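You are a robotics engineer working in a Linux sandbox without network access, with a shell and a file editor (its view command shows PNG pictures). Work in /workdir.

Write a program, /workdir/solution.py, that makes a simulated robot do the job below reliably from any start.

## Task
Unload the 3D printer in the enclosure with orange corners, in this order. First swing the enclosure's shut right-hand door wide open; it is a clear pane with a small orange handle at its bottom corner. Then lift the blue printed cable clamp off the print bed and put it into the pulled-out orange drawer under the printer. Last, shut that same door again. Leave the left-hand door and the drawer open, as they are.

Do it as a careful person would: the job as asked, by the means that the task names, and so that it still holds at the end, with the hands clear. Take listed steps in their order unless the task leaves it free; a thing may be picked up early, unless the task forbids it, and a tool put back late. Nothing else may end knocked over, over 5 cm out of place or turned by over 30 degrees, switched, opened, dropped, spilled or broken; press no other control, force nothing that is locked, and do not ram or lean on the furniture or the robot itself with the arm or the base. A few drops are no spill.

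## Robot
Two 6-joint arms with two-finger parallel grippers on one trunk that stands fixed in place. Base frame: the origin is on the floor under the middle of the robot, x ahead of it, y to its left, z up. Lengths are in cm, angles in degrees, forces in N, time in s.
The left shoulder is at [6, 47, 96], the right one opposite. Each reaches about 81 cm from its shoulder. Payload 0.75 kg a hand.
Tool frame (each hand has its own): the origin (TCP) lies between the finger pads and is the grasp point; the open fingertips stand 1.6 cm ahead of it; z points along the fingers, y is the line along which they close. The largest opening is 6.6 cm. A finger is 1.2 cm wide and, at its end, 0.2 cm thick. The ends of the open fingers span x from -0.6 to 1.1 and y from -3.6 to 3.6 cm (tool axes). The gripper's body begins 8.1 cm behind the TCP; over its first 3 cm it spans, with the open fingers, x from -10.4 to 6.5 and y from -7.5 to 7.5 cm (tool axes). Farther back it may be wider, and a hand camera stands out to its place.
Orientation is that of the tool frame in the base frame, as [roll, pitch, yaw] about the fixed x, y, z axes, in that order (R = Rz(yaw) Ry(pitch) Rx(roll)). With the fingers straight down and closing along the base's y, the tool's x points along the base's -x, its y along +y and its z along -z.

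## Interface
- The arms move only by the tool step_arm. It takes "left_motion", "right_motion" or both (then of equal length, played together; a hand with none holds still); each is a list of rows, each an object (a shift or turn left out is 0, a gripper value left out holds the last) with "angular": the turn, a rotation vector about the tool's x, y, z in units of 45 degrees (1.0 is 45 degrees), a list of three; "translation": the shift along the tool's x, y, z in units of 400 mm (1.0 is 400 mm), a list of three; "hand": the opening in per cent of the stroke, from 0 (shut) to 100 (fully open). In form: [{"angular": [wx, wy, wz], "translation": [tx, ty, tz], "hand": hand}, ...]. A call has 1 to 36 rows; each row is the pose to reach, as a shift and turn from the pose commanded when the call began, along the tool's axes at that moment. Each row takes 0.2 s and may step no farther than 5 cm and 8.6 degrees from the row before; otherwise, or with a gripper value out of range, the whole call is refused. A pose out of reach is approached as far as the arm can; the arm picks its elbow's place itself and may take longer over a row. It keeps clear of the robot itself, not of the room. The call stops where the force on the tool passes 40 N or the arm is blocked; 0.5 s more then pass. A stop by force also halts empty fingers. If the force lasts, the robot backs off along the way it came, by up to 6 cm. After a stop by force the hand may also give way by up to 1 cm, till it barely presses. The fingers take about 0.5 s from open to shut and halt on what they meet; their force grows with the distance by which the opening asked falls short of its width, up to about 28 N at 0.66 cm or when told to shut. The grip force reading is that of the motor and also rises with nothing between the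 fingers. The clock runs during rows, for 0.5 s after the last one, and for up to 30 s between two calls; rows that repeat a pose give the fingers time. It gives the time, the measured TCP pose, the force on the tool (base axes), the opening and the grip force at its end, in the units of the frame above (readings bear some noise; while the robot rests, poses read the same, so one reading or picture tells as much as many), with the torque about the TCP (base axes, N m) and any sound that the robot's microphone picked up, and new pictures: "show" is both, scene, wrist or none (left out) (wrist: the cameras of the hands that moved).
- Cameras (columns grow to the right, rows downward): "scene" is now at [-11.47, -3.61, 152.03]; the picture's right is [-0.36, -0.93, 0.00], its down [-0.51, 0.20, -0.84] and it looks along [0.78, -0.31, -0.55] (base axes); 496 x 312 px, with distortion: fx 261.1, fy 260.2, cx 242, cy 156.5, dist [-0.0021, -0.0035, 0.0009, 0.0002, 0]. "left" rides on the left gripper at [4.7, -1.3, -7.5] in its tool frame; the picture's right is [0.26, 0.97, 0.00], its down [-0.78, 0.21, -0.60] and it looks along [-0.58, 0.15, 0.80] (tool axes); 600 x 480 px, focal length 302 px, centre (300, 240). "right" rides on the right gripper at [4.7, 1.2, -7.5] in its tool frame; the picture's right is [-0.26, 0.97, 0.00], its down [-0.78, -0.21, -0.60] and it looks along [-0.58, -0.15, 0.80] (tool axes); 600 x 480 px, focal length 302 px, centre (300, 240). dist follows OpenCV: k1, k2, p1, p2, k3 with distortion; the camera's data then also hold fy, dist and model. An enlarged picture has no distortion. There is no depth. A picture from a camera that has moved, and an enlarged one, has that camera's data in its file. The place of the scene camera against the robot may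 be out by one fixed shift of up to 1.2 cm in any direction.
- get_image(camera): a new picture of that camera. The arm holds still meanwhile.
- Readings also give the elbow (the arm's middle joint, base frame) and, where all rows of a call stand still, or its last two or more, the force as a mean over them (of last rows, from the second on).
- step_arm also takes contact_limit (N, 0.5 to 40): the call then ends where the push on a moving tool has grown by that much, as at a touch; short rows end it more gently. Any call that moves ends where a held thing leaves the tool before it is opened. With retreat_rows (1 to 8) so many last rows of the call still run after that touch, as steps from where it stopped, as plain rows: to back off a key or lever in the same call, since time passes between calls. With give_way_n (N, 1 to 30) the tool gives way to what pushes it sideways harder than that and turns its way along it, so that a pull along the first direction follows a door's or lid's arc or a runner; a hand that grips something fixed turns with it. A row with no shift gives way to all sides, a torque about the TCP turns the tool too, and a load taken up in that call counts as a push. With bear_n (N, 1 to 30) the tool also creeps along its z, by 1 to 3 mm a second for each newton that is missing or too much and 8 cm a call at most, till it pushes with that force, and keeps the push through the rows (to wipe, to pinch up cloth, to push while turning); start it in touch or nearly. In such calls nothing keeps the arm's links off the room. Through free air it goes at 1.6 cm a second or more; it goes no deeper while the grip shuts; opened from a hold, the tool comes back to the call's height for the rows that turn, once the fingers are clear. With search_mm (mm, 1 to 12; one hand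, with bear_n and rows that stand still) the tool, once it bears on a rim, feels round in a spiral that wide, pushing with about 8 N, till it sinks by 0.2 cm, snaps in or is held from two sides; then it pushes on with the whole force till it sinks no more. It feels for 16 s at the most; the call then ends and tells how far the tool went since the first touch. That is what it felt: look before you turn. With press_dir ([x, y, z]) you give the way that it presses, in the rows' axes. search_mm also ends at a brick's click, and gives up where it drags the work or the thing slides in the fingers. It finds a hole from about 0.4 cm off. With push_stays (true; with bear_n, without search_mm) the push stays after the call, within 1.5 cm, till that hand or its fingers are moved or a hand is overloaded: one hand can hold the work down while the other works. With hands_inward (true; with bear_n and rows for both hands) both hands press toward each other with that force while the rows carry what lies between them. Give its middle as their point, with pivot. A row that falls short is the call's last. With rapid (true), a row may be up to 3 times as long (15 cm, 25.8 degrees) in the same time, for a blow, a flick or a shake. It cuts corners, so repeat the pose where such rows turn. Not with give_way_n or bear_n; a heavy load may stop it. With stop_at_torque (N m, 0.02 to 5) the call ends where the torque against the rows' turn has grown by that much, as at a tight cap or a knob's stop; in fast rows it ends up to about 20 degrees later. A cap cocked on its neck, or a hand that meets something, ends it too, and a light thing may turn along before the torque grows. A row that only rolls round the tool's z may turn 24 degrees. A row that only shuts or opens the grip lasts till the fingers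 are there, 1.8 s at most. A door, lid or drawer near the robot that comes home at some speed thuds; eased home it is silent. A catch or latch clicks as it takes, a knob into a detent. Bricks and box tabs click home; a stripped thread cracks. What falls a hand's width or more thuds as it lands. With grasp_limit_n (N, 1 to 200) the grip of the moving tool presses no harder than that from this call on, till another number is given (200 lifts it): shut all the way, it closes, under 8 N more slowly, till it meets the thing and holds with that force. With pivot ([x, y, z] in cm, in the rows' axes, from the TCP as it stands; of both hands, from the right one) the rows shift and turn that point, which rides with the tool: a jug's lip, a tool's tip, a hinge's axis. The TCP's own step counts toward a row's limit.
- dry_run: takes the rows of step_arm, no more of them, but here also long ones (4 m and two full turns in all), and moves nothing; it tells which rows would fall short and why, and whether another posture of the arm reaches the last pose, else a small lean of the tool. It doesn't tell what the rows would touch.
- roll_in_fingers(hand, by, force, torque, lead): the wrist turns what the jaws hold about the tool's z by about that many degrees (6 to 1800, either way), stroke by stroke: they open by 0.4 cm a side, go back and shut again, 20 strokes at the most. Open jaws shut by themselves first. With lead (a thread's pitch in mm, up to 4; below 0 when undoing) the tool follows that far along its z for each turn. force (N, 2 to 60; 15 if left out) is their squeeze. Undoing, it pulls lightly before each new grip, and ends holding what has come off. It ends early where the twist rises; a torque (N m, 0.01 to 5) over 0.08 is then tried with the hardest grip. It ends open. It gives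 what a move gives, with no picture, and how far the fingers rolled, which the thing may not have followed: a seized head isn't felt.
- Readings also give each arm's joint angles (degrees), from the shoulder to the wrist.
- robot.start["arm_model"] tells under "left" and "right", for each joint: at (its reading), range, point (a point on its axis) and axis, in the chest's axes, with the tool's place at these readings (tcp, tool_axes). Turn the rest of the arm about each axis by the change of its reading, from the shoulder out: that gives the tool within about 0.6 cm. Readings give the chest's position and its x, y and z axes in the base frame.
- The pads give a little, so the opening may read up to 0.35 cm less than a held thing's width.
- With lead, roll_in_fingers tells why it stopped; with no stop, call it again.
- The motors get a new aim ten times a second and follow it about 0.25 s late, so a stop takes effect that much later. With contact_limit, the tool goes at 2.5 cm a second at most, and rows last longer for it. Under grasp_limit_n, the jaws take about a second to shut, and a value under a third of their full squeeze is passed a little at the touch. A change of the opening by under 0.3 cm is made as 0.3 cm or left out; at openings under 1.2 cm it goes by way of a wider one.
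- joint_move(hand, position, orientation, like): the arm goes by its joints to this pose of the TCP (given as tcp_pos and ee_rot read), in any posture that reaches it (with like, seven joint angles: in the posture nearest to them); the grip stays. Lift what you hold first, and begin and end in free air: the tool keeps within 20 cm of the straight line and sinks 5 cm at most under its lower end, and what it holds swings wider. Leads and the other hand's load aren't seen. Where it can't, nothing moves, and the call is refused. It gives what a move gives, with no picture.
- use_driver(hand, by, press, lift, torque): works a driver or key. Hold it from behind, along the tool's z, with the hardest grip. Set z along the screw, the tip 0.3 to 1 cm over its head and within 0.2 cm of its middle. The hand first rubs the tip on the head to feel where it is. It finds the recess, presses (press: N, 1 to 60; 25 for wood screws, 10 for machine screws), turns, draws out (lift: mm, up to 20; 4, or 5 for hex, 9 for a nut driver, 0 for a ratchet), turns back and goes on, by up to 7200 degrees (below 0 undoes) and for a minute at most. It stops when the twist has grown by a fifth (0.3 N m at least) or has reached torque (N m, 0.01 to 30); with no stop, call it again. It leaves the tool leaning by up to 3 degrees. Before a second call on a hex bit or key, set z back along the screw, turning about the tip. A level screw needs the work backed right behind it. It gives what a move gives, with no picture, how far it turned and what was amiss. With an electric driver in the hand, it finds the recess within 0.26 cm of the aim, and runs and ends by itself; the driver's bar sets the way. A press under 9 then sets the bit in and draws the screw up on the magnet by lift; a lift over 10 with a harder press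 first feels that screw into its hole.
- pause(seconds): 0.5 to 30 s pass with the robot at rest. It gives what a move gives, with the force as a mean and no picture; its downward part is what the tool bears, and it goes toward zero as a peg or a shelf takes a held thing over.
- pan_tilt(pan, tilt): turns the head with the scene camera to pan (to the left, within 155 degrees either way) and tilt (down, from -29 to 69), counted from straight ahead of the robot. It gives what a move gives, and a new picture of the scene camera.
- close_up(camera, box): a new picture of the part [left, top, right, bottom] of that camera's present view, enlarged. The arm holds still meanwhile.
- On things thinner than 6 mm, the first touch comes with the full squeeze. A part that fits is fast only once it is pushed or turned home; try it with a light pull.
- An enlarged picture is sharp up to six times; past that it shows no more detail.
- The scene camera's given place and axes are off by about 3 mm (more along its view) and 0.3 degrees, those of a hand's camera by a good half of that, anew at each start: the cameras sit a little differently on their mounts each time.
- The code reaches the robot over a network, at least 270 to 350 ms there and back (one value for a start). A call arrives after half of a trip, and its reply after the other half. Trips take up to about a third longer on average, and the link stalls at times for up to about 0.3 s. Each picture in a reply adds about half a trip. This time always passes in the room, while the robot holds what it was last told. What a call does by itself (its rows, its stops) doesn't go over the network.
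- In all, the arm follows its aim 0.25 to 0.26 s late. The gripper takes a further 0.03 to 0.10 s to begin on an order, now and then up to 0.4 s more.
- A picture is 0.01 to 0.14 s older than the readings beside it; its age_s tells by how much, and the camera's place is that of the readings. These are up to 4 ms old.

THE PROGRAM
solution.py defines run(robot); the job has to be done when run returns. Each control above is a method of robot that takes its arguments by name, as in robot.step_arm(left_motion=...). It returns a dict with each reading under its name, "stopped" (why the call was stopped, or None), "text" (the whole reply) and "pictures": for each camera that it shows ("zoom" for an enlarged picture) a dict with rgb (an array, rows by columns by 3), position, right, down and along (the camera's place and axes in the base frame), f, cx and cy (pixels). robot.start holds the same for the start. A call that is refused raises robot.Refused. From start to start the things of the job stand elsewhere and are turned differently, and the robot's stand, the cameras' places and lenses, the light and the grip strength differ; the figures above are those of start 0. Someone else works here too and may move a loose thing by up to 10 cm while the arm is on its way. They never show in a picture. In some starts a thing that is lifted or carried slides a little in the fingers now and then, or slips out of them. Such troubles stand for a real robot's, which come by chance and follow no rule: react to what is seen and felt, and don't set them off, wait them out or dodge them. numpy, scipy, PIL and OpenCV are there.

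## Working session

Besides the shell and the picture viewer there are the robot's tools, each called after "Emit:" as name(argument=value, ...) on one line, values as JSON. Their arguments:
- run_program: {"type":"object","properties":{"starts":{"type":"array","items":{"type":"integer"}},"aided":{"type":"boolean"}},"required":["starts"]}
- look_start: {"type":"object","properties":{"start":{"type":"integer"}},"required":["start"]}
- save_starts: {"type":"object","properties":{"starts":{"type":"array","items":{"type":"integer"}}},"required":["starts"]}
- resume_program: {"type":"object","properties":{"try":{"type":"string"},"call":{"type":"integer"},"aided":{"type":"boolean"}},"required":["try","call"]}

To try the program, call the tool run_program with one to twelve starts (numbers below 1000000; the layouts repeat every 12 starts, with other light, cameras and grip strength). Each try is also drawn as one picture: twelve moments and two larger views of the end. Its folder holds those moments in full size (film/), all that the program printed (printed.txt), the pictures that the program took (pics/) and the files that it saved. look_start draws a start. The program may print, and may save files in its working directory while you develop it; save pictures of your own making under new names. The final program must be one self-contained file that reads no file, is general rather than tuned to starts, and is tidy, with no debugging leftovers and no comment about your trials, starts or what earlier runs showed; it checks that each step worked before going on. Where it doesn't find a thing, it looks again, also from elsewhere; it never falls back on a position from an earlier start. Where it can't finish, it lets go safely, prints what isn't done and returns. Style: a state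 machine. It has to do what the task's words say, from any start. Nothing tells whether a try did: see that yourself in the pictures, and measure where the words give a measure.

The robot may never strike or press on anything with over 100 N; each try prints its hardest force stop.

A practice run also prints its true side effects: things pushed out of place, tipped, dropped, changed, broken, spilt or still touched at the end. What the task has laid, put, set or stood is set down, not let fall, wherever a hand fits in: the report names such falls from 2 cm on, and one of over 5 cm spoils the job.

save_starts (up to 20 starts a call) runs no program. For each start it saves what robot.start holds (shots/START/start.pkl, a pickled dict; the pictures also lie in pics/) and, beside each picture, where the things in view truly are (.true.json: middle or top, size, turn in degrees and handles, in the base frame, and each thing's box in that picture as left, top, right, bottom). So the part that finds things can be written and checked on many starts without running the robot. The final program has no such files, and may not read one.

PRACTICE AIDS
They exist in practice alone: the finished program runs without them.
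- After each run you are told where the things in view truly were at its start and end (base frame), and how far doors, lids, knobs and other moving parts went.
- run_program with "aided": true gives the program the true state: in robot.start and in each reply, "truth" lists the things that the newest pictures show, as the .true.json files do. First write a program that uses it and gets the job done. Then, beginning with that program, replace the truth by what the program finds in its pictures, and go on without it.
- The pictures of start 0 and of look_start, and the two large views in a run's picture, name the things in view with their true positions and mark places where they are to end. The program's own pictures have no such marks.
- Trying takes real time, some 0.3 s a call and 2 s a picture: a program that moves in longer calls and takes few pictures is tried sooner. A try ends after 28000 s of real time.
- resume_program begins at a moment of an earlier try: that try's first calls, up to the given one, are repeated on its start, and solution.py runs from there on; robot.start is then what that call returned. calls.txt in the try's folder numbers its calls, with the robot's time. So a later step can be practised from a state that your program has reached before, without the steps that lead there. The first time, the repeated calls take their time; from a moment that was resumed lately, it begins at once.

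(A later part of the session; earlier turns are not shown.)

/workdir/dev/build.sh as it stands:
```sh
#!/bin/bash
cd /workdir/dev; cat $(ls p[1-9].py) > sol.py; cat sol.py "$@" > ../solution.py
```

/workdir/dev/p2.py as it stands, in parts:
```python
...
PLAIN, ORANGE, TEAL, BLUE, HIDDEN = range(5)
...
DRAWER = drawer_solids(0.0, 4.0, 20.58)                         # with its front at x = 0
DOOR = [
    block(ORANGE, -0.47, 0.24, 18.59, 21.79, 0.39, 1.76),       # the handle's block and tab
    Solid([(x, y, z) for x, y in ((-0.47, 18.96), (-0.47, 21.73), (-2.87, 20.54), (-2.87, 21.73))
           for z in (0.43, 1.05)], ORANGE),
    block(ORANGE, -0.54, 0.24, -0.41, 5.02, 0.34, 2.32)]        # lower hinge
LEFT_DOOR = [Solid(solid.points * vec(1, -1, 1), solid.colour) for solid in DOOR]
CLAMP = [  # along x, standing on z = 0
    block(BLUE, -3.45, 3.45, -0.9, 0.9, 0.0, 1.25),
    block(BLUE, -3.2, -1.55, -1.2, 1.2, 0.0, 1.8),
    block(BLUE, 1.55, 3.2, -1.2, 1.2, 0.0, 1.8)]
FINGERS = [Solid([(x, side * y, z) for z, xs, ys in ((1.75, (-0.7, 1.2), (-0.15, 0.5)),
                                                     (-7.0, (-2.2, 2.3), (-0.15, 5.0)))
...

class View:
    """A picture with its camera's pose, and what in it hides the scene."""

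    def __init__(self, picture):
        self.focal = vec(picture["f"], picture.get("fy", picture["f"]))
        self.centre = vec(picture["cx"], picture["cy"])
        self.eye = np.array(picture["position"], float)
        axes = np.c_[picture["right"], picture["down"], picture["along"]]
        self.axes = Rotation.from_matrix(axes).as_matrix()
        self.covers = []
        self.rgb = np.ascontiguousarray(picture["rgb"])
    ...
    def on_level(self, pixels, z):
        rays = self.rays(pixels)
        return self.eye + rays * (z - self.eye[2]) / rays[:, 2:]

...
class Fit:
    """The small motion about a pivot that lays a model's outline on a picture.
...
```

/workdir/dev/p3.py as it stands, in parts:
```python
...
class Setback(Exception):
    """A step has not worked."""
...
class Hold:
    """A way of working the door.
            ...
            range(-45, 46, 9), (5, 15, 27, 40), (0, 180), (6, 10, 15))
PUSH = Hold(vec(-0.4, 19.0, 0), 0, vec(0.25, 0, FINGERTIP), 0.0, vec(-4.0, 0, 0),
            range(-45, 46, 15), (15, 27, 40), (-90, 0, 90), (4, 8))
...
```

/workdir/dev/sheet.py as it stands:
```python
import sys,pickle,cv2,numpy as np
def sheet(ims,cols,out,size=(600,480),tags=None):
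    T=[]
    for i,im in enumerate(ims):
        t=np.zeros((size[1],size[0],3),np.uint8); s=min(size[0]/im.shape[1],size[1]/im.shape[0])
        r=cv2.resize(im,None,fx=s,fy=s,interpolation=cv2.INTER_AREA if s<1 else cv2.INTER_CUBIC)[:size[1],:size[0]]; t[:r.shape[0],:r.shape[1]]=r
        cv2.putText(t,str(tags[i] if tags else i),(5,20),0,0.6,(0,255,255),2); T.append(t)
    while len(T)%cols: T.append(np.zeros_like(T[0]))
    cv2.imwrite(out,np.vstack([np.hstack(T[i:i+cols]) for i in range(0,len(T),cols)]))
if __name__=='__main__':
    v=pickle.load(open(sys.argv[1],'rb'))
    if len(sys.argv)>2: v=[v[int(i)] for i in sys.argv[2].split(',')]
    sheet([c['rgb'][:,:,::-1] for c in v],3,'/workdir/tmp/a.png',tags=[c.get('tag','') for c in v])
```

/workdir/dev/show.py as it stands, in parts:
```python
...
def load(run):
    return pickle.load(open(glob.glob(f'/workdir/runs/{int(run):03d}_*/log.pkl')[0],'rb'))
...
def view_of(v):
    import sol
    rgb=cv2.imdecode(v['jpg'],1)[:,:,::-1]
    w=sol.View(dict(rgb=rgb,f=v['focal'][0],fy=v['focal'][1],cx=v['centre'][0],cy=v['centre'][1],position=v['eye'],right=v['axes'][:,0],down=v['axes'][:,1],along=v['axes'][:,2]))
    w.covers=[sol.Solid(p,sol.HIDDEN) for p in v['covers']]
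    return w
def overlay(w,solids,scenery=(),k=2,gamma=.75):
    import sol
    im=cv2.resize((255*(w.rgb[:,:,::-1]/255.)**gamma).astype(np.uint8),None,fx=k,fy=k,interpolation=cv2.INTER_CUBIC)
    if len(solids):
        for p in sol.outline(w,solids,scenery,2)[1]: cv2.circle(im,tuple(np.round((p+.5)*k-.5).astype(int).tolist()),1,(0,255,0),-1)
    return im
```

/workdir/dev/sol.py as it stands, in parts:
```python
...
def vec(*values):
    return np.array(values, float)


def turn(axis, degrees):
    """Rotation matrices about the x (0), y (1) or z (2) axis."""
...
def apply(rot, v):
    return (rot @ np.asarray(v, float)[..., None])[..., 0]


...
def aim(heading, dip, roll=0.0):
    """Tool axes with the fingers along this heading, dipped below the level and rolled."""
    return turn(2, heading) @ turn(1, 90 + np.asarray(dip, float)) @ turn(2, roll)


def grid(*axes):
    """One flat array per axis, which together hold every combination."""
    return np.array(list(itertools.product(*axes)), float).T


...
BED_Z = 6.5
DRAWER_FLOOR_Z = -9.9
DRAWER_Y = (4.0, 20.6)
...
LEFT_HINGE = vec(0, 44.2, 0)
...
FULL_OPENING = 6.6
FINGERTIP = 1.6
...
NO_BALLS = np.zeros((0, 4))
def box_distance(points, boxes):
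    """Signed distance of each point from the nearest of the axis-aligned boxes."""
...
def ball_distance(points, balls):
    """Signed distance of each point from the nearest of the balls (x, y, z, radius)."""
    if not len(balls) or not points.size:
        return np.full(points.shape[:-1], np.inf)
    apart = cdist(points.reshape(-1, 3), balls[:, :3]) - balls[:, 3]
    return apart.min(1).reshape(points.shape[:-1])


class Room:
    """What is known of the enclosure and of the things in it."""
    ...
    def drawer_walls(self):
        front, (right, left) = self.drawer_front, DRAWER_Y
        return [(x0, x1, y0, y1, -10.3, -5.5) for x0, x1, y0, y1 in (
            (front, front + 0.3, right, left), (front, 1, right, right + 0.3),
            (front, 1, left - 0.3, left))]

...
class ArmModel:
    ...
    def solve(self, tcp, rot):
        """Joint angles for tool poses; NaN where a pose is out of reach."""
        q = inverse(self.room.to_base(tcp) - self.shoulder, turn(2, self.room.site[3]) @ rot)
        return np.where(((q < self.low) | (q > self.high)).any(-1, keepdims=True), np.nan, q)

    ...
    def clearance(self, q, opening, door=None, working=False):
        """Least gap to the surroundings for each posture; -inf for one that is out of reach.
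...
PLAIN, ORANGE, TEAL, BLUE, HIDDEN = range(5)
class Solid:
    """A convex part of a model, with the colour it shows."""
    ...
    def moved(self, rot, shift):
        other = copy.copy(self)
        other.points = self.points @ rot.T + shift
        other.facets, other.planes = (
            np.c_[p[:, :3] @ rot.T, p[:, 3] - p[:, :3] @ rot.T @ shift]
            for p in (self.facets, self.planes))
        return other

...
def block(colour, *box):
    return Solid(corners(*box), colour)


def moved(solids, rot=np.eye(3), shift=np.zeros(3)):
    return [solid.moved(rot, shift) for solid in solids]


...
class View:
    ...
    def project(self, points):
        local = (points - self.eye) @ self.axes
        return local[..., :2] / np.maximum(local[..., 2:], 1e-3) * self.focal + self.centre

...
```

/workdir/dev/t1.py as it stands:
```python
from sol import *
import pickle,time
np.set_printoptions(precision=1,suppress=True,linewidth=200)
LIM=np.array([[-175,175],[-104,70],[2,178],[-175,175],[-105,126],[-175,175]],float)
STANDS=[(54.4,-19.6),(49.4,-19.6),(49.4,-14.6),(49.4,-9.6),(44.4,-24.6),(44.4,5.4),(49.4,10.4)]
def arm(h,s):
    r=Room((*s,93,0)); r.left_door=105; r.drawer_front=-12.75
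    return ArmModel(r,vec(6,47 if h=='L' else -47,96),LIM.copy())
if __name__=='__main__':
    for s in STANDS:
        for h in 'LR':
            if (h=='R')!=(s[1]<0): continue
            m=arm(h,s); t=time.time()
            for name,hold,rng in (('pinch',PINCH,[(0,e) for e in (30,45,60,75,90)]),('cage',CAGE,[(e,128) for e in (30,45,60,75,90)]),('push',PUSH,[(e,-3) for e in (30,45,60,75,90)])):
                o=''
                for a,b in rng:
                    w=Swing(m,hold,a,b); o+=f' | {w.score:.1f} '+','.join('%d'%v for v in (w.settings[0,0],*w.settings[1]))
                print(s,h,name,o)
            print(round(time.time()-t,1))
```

View /workdir/tmp/a.png

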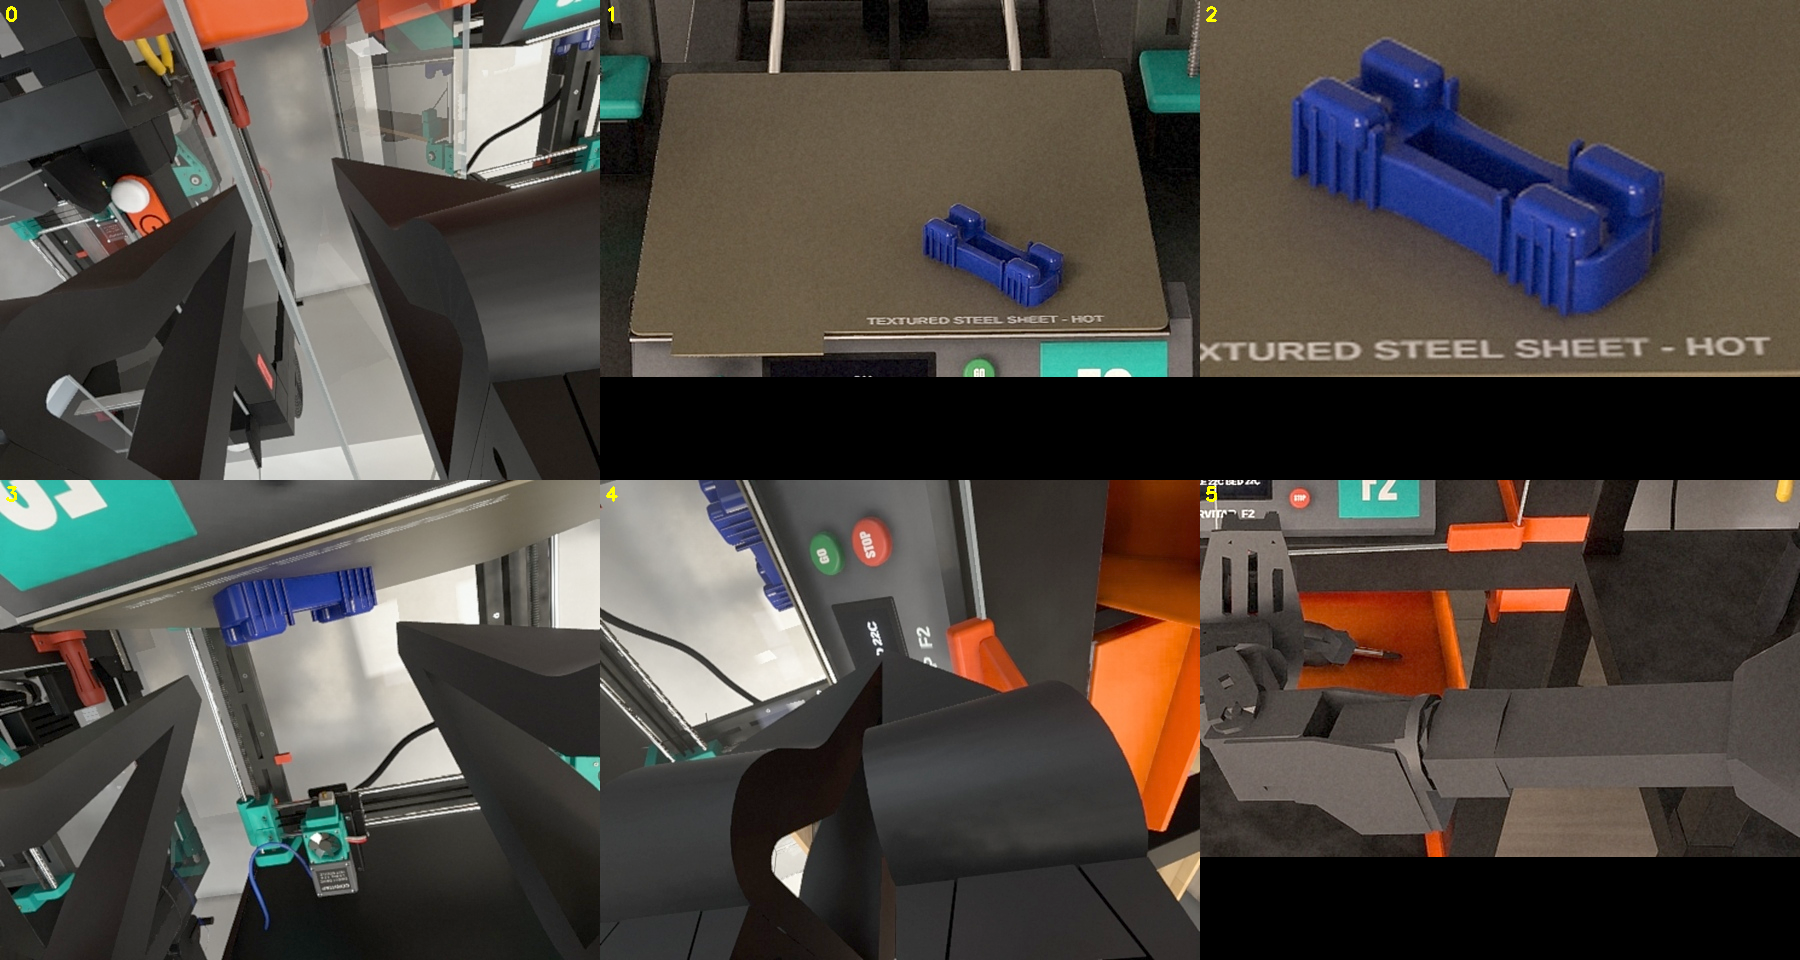

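```bash
cd /workdir/dev; cat > g6.py <<'EOF'
from sol import *
from show import *
np.set_printoptions(precision=2,suppress=True,linewidth=200)
V=load(10)['views']; W=[view_of(V[i]) for i in (22,23)]
def model(p):
    L,l2,we,wm,h,x0,x1,y0,y1,H=p
    out=[block(BLUE,-x0,x0,-wm,wm,0,h)]
    for s in (-1,1):
        out.append(Solid([(s*x,t*y,z) for x,y in ((x0-.15,we),(x1,we),(L,l2)) for t in (-1,1) for z in (0,h)],BLUE))
        for t in (-1,1): out.append(block(BLUE,*sorted((s*x0,s*x1)),*sorted((t*y0,t*y1)),0,H))
    return out
p=vec(3.5,.6,1.15,.9,1.2,1.9,3.15,.45,1.15,1.85); poses=[vec(9.5,15,47),vec(9.5,15,47)]
def place(p,c): return moved(model(p),turn(2,c[2]),vec(c[0],c[1],BED_Z))
def cost(x):
    tot=0
    for w,c in zip(W,(x[10:13],x[13:16])):
        S=place(x[:10],c); px=w.project(np.concatenate([s.points for s in S])); im=np.zeros((int(w.size[1])*2,int(w.size[0])*2),np.uint8)
        for s in S: cv2.fillConvexPoly(im,cv2.convexHull(np.round(((w.project(s.points)+.5)*2-.5)*16).astype(np.int32)),255,cv2.LINE_8,4)
        im=cv2.resize(im,None,fx=.5,fy=.5,interpolation=cv2.INTER_AREA)/255.
        m=w.mask[BLUE]*(cv2.dilate(im,np.ones((25,25)))>0); tot+=np.abs(im-m).sum()/m.sum()
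    return tot+.01*((x[10:12]-x[13:15])**2).sum()+1e-3*(x[12]-47)**2+1e-3*(x[15]-47)**2
from scipy.optimize import minimize
x=np.r_[p,poses[0],poses[1]]; r=minimize(cost,x,method='Powell',options=dict(xtol=.01,ftol=1e-3,maxfev=2500,direc=np.diag([.05]*10+[.05,.05,.5]*2))); print(r.x,r.fun,cost(x))
x=r.x; sheet([overlay(W[0],place(x[:10],x[10:13])),overlay(W[1],place(x[:10],x[13:]),k=4)[200:900,700:1700]],2,'../tmp/a.png',size=(900,600))
EOF
timeout 500 python3 g6.py
```

```text
[ 3.44  0.53  1.19  0.87  1.1   1.77  3.27  0.57  1.12  1.82  9.47 14.97 47.    9.7  15.03 47.98] 0.14571084236899992 0.22292253531742381
```

View /workdir/tmp/a.png

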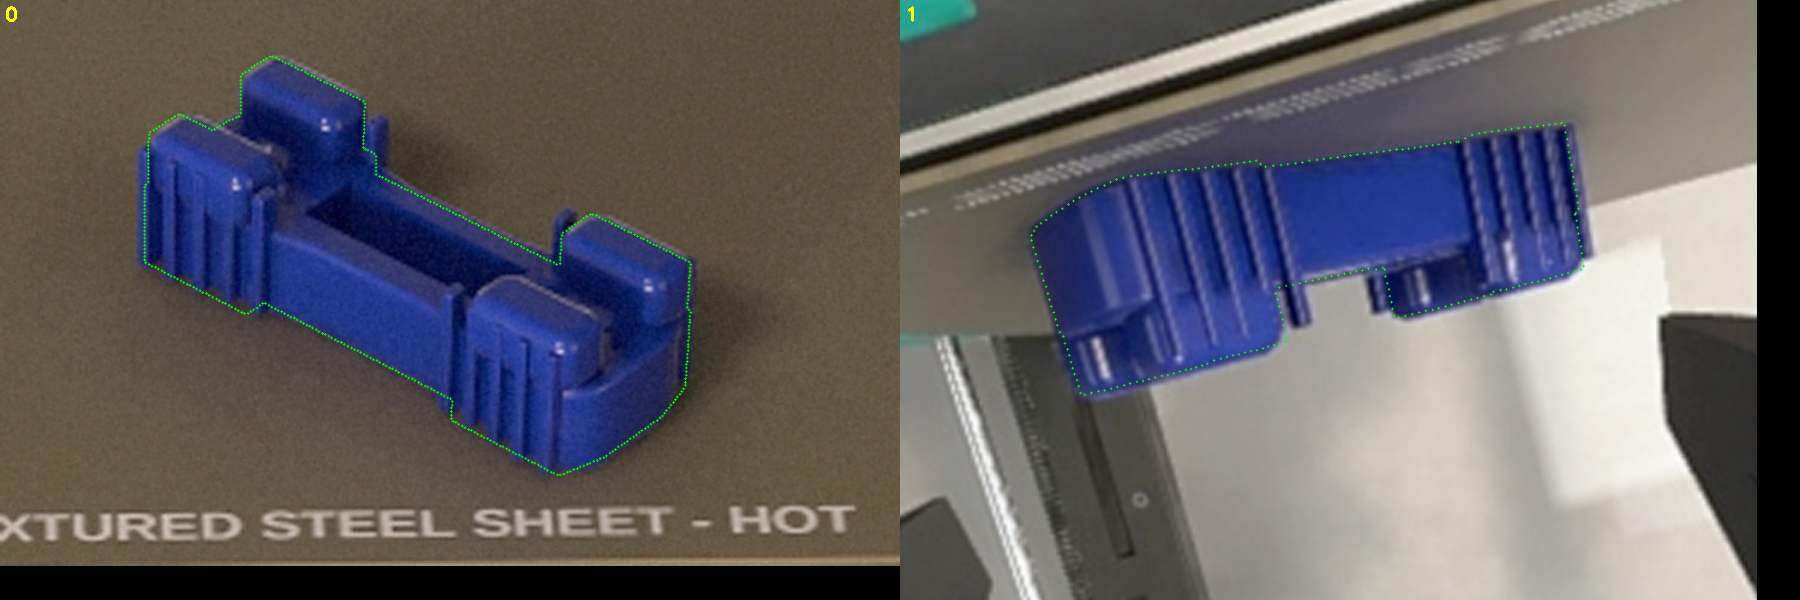

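```bash
cd /workdir/dev; python3 - <<'EOF'
s=open('p2.py').read()
a=s.index("CLAMP = ["); b=s.index("FINGERS = [")
s=s[:a]+'''CLAMP = [  # along x, standing on z = 0: its waist, its two ends and their four posts
    block(BLUE, -1.8, 1.8, -0.87, 0.87, 0.0, 1.1),
    *(Solid([(end * x, side * y, z) for x, y in ((1.6, 1.2), (3.25, 1.2), (3.47, 0.55))
             for side in (-1, 1) for z in (0.0, 1.1)], BLUE) for end in (-1, 1)),
    *(block(BLUE, x - 0.76, x + 0.76, y - 0.29, y + 0.29, 0.0, 1.83)
      for x in (-2.5, 2.5) for y in (-0.86, 0.86))]
'''+s[b:]
s=s.replace('''FINGERS = [Solid''','''FINGERS = [Solid''')
s=s.replace('''

class View:''','''

def door_at(angle):
    return moved(DOOR, turn(2, angle))


def left_door_at(angle):
    return moved(LEFT_DOOR, turn(2, -angle), LEFT_HINGE)


def drawer_at(front):
    return moved(DRAWER, shift=vec(front, 0, 0))


def clamp_at(pose):
    """The clamp at this x, y, height of its foot and direction of its length."""
    return moved(CLAMP, turn(2, pose[3]), pose[:3])


class View:''',1)
s+='''

def clamp_sightings(view, room):
    """Where the picture shows blue things of the clamp's size: their feet, the largest first."""
    blue = cv2.morphologyEx((view.mask[BLUE] > 0.5).astype(np.uint8), cv2.MORPH_CLOSE,
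                            np.ones((5, 5)))
    _, _, stats, middles = cv2.connectedComponentsWithStats(blue)
    supports = [(BED_Z, 3.5, 30, 6, 33), (DRAWER_FLOOR_Z, room.drawer_front, 3, *DRAWER_Y),
                (0.0, 0, 45, -2, 46)]
    found = []
    for area, middle in zip(stats[1:, cv2.CC_STAT_AREA], middles[1:]):
        for level, x0, x1, y0, y1 in supports:
            x, y, z = point = view.on_level(middle[None], level + 0.9)[0]
            depth = (point - view.eye) @ view.axes[:, 2]
            size = area * depth ** 2 / view.focal.prod()
            if depth > 0 and x0 < x < x1 and y0 < y < y1:
                if 2 < size < 30:
                    found.append((size, x, y, level))
                break
    return [vec(*foot) for _, *foot in sorted(found, reverse=True)]


def clamp_overlap(view, pose):
    """How well the clamp at this pose covers the blue round it in the picture, from 0 to 1."""
    drawn, covered = np.zeros((2, *view.mask.shape[1:]), np.uint8)
    for layer, solids in ((drawn, clamp_at(pose)), (covered, view.covers)):
        for solid in solids:
            pixels = np.clip(view.project(solid.points), -3000, 3000)
            cv2.fillConvexPoly(layer, cv2.convexHull(np.round(pixels).astype(np.int32)), 1)
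    reach = int(np.sqrt(drawn.sum()) / 4) * 2 + 1
    counted = cv2.dilate(drawn, np.ones((reach, reach))) * (1 - covered)
    blue = view.mask[BLUE] * counted
    return (blue * drawn).sum() / (np.maximum(blue, drawn * counted).sum() + 50)


def clamp_pose(view, foot):
    """The pose of the clamp that the picture shows at about this place."""
    pose = max((vec(*foot, yaw) for yaw in range(0, 180, 10)), key=lambda p: clamp_overlap(view, p))
    return refine_clamp(view, pose, (0.7, 0.7, 0.05, 0.1, 0.1, 8))


def refine_clamp(view, pose, spread):
    motion = Fit(view, clamp_at(pose), pose[:3], spread, search=False).motion
    return pose + motion[[0, 1, 2, 5]]


def drawer_contents(view, front):
    """Balls round what lies in the drawer: each dark shape is taken as round and on its floor."""
    rows, columns = grid(range(int(view.size[1])), range(int(view.size[0])))
    pixels = np.c_[columns, rows]
    x, y, _ = view.on_level(pixels, -5.6).T
    inside = (x > front + 0.5) & (y > DRAWER_Y[0] + 0.5) & (y < DRAWER_Y[1] - 0.5)
    inside &= view.on_level(pixels, -4.9)[:, 0] < 0.2
    dark = inside.reshape(view.mask.shape[1:]) & (view.mask[ORANGE] < 0.3)
    thickness = cv2.distanceTransform(dark.astype(np.uint8), cv2.DIST_L2, 5)
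    scale = np.linalg.norm(view.eye - vec(front / 2, 12, DRAWER_FLOOR_Z)) / view.focal.mean()
    balls = []
    while thickness.max() * scale > 0.15 and len(balls) < 40:
        row, column = np.unravel_index(thickness.argmax(), thickness.shape)
        radius = thickness[row, column] * scale
        balls.append([*view.on_level(vec(column, row)[None], DRAWER_FLOOR_Z + radius)[0], radius])
        cv2.circle(thickness, (int(column), int(row)), int((0.8 * radius + 0.3) / scale), 0, -1)
    return np.array(balls).reshape(-1, 4)
'''
open('p2.py','w').write(s)

s=open('p3.py').read()
s=s.replace("PUSH = Hold(vec(-0.4, 19.0, 0)","PUSH = Hold(vec(-0.1, 19.0, 0)")
s+='''

CLAMP_BALLS = np.array([(x, 0, 0.9, 1.3) for x in (-2.3, -0.8, 0.8, 2.3)])
GRASP_POINT = vec(-2.2, 0, 0)   # the clamp is taken by the ribbed end that is nearer to the hand
RELEASE_OPENING = 3.8
UP = vec(0, 0, 1)


def clamp_balls(pose):
    """Balls round the clamp at each of these poses."""
    centres = pose[..., None, :3] + CLAMP_BALLS[:, :3] @ turn(2, -pose[..., 3])
    return np.concatenate([centres, 0 * centres[..., :1] + CLAMP_BALLS[:, 3:]], -1)


def clamp_hold(pose, skew, dip):
    """The tool's pose with its fingertips beside the clamp's end, just off what it stands on."""
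    rot = aim(pose[..., 3] + skew, dip)
    tcp = pose[..., :3] + apply(turn(2, pose[..., 3]), GRASP_POINT) - apply(rot, vec(0.3, 0, 0.8))
    tcp -= 0.7 * np.sin(np.radians(skew))[..., None] * rot[..., 1]
    tcp[..., 2] = pose[..., 2] + 0.25 - FINGERTIP * rot[..., 2, 2] + 1.1 * np.abs(rot[..., 2, 0])
    return tcp, rot


def stretch_penalty(q):
    return np.nan_to_num(np.maximum(40 - q[..., 2], 0) / 25 + np.maximum(30 - q[..., 4], 0) / 20)


class Grasp:
    """An arm's best way to take the clamp. Askew, the closing fingers turn it into line."""

    def __init__(self, arm, clamp):
        flip, skew, dip = grid((0, 180), range(-48, 49, 4), range(20, 81, 4))
        tcp, rot = clamp_hold(clamp + np.outer(flip, vec(0, 0, 0, 1)), skew, dip)
        q = arm.solve(np.array([tcp, self.above(tcp, rot)]), rot)
        gaps = arm.clearance(q, 5.5, working=True).min(0)
        scores = (np.minimum(gaps, 1.8) - np.abs(skew) / 35 - np.abs(dip - 56) / 40
                  - stretch_penalty(q[0]))
        scores[gaps < 0.3] = -np.inf
        best = scores.argmax()
        self.arm, self.score, self.gap = arm, scores[best], gaps[best]
        self.flip, self.skew, self.dip = flip[best], skew[best], dip[best]
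        self.opening = min(5.0 + abs(self.skew) / 15, FULL_OPENING)

    @staticmethod
    def above(tcp, rot):
        return tcp - 2.5 * rot[..., 2] + 3.0 * UP

    def pose(self, clamp):
        return clamp_hold(clamp + vec(0, 0, 0, self.flip), self.skew, self.dip)

    def load(self):
        """Balls round the clamp once it is held, in the tool's frame."""
        tcp, rot = clamp_hold(np.zeros(4), 0.0, self.dip)
        return np.c_[(CLAMP_BALLS[:, :3] - tcp) @ rot, CLAMP_BALLS[:, 3]]


class Placement:
    """The best free spot in the drawer for the clamp, which was taken with the hand at this dip.

    Where the hand has to be steeper there, the clamp's free end lands first and it tips level.
    """

    def __init__(self, arm, held_dip):
        room = arm.room
        x, y, yaw = grid(np.arange(room.drawer_front + 2, -1.5, 0.75),
                         np.arange(DRAWER_Y[0] + 2, DRAWER_Y[1] - 1.9, 0.75), range(-120, 121, 8))
        spots = np.c_[x, y, 0 * x + DRAWER_FLOOR_Z, yaw]
        centres = clamp_balls(spots)[..., :3]
        tall = room.drawer_contents[room.drawer_contents[:, 3] > 0.6]
        gap = np.minimum(box_distance(centres, room.drawer_walls()), ball_distance(centres, tall))
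        gap = np.minimum(gap, 0.5 - centres[..., 0]).min(1) - 1.3
        floor_gap = np.minimum(ball_distance(centres, room.drawer_contents),
                               centres[..., 0] - room.drawer_front - 2.7).min(1) - 1.3
        merit = 1.5 * np.minimum(gap, 1.2) + 0.4 * np.clip(floor_gap, -1.5, 0.5)
        spot, dip = grid(np.flatnonzero(gap > 0.3), range(28, 81, 4))
        spots, merit = spots[spot.astype(int)], merit[spot.astype(int)]
        tcp, rot = clamp_hold(spots, 0 * dip, dip)
        rise = 6.5 + 5.7 * np.sin(np.radians(np.maximum(dip - held_dip, 0)))
        q = arm.solve(tcp + np.multiply.outer(np.outer((0, 0.5, 1), rise), UP), rot)
        scores = merit - np.abs(dip - held_dip) / 30 - stretch_penalty(q).max(0)
        scores[np.isnan(q).any((0, 2))] = -np.inf
        gaps = np.full(len(scores), np.inf)
        for postures in q:
            alive = np.isfinite(scores) & (gaps > 0.3)
            gaps[alive] = np.minimum(
                gaps[alive], arm.clearance(postures[alive], RELEASE_OPENING, working=True))
        scores = np.where(gaps > 0.3, scores + 1.5 * np.minimum(gaps, 1.5), -np.inf)
        if not np.isfinite(scores).any():
            raise Setback("the hand cannot get to a free spot in the drawer")
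        best = scores.argmax()
        self.spot, self.dip, self.gap, self.score = spots[best], dip[best], gaps[best], scores[best]
        self.tcp, self.rot, self.rise = tcp[best], rot[best], rise[best]
'''
open('p3.py','w').write(s)
EOF
./build.sh; cat > t2.py <<'EOF'
from t1 import *
from show import load,view_of,overlay
CL={0:(8.6,23.7,-105),1:(13.8,12.7,-140),2:(8.6,28,-108),3:(9.5,15,-43),4:(17.1,28,-154),5:(6.5,26,-127),6:(10.6,17.8,-66),7:(10.8,21.3,26),8:(14.3,24.1,58),9:(14.4,16.3,-77),10:(11,18.5,64),11:(14.3,21.8,-90)}
ST={0:0,1:6,2:1,3:1,4:5,5:1,6:2,7:3,8:4,9:5,10:5,11:4}
V=load(10)['views']; CONT=drawer_contents(view_of(V[21]),-12.8)
def ready(h,s):
    m=arm(h,s); m.room.door=127; m.room.drawer_contents=CONT; return m
if __name__=='__main__':
    print(CONT)
    w=view_of(V[20]); r=Room((0,0,0,0)); f=clamp_sightings(w,r); t=time.time(); p=clamp_pose(view_of(V[22]),f[0]); print(f,p,clamp_overlap(view_of(V[22]),p),time.time()-t)
    w=view_of(V[23]); p2=refine_clamp(w,p,(.4,.4,.3,.1,.1,3)); print(p2,clamp_overlap(w,p),clamp_overlap(w,p2))
    for n,(x,y,yaw) in CL.items():
        s=STANDS[ST[n]]; o=''
        for h in 'LR':
            m=ready(h,s); c=vec(x,y,BED_Z,yaw+90); m.room.clamp_balls=clamp_balls(c); g=Grasp(m,c)
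            if np.isfinite(g.score):
                o+=f' | {h} {g.score:.1f} gap {g.gap:.1f} skew {g.skew:.0f} dip {g.dip:.0f} e {m.solve(*g.pose(c))[2]:.0f}'; m.room.clamp_balls=NO_BALLS; m.load=g.load(); t=time.time()
                try: p=Placement(m,g.dip); o+=f' -> {p.spot[[0,1,3]]} dip {p.dip:.0f} gap {p.gap:.1f} sc {p.score:.1f} ({time.time()-t:.0f}s)'
                except Setback as e: o+=' no place'
        print(n,o)
EOF
python3 t2.py
```

```text
[[-1.6 15.2 -8.3  1.6]
 [-1.7 13.7 -8.6  1.3]
 [-0.5 12.2 -9.4  0.5]
 [-1.6 12.4 -9.4  0.5]
 [ 1.3 16.  -9.6  0.3]
 [ 1.1 13.9 -9.6  0.3]
 [-2.3 14.4 -9.6  0.3]
 [-1.8 16.4 -9.6  0.3]
 [ 1.8 15.5 -9.7  0.2]
 [ 0.9 16.4 -9.7  0.2]
 [-1.2 11.2 -9.7  0.2]
 [-1.3 10.7 -9.7  0.2]
 [-1.4 10.1 -9.7  0.2]
 [-2.2 16.  -9.7  0.2]
 [-1.6  9.1 -9.7  0.2]
 [-2.2 12.7 -9.7  0.2]]
[array([ 9.2, 14.9,  6.5])] [ 9.5 14.9  6.5 47.9] 0.9134723 0.07677650451660156
[ 9.5 15.1  6.6 48.7] 0.8838296 0.891501
0  | L 1.4 gap 1.8 skew 0 dip 40 e 44 -> [ -5.5  12.8 -64. ] dip 60 gap 1.4 sc 3.3 (0s) | R -0.2 gap 2.2 skew 36 dip 20 e 38 -> [ -4.8   8.2 -16. ] dip 56 gap 1.5 sc 3.0 (1s)
1  | L 1.8 gap 2.1 skew 0 dip 56 e 61 -> [-5.5  9.8  0. ] dip 56 gap 1.6 sc 4.2 (1s)
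2  | L 0.4 gap 1.8 skew 20 dip 24 e 75 -> [ -5.5  11.2 -56. ] dip 64 gap 1.5 sc 2.9 (0s) | R -0.4 gap 2.2 skew 44 dip 20 e 40 -> [ -4.8   8.2 -16. ] dip 56 gap 1.5 sc 3.0 (1s)
3  | R 1.0 gap 1.9 skew -24 dip 52 e 46 -> [ -4.8   8.2 -16. ] dip 56 gap 1.5 sc 4.1 (1s)
4  | L 1.4 gap 1.7 skew 0 dip 68 e 52 -> [ -5.5   8.2 -24. ] dip 68 gap 1.8 sc 4.2 (1s)
5  | L 0.3 gap 1.9 skew 28 dip 28 e 81 -> [ -5.5  11.2 -56. ] dip 64 gap 1.5 sc 3.0 (0s) | R -0.8 gap 2.2 skew 48 dip 20 e 32 -> [ -4.8   8.2 -16. ] dip 56 gap 1.5 sc 3.0 (1s)
6  | L 0.5 gap 2.2 skew -24 dip 32 e 41 -> [ -4.8   8.2 -24. ] dip 56 gap 1.5 sc 3.4 (1s) | R 1.2 gap 2.1 skew 0 dip 36 e 39 -> [ -4.8   8.2 -16. ] dip 56 gap 1.5 sc 3.6 (1s)
7  | L 0.4 gap 1.8 skew 48 dip 56 e 52 -> [ -4.8   8.2 -24. ] dip 56 gap 1.5 sc 4.2 (1s)
8  | R -0.0 gap 2.0 skew 48 dip 40 e 39 -> [ -4.8   8.2 -16. ] dip 56 gap 1.5 sc 3.7 (1s)
9  | L 1.8 gap 2.1 skew 0 dip 56 e 67 -> [-5.5  9.8  0. ] dip 56 gap 1.6 sc 4.2 (1s)
10  | L 1.8 gap 2.1 skew 0 dip 56 e 91 -> [-5.5  9.8  0. ] dip 56 gap 1.6 sc 4.2 (1s)
11  | R 1.3 gap 2.1 skew 4 dip 40 e 42 -> [ -4.8   8.2 -16. ] dip 56 gap 1.5 sc 3.7 (1s)
```

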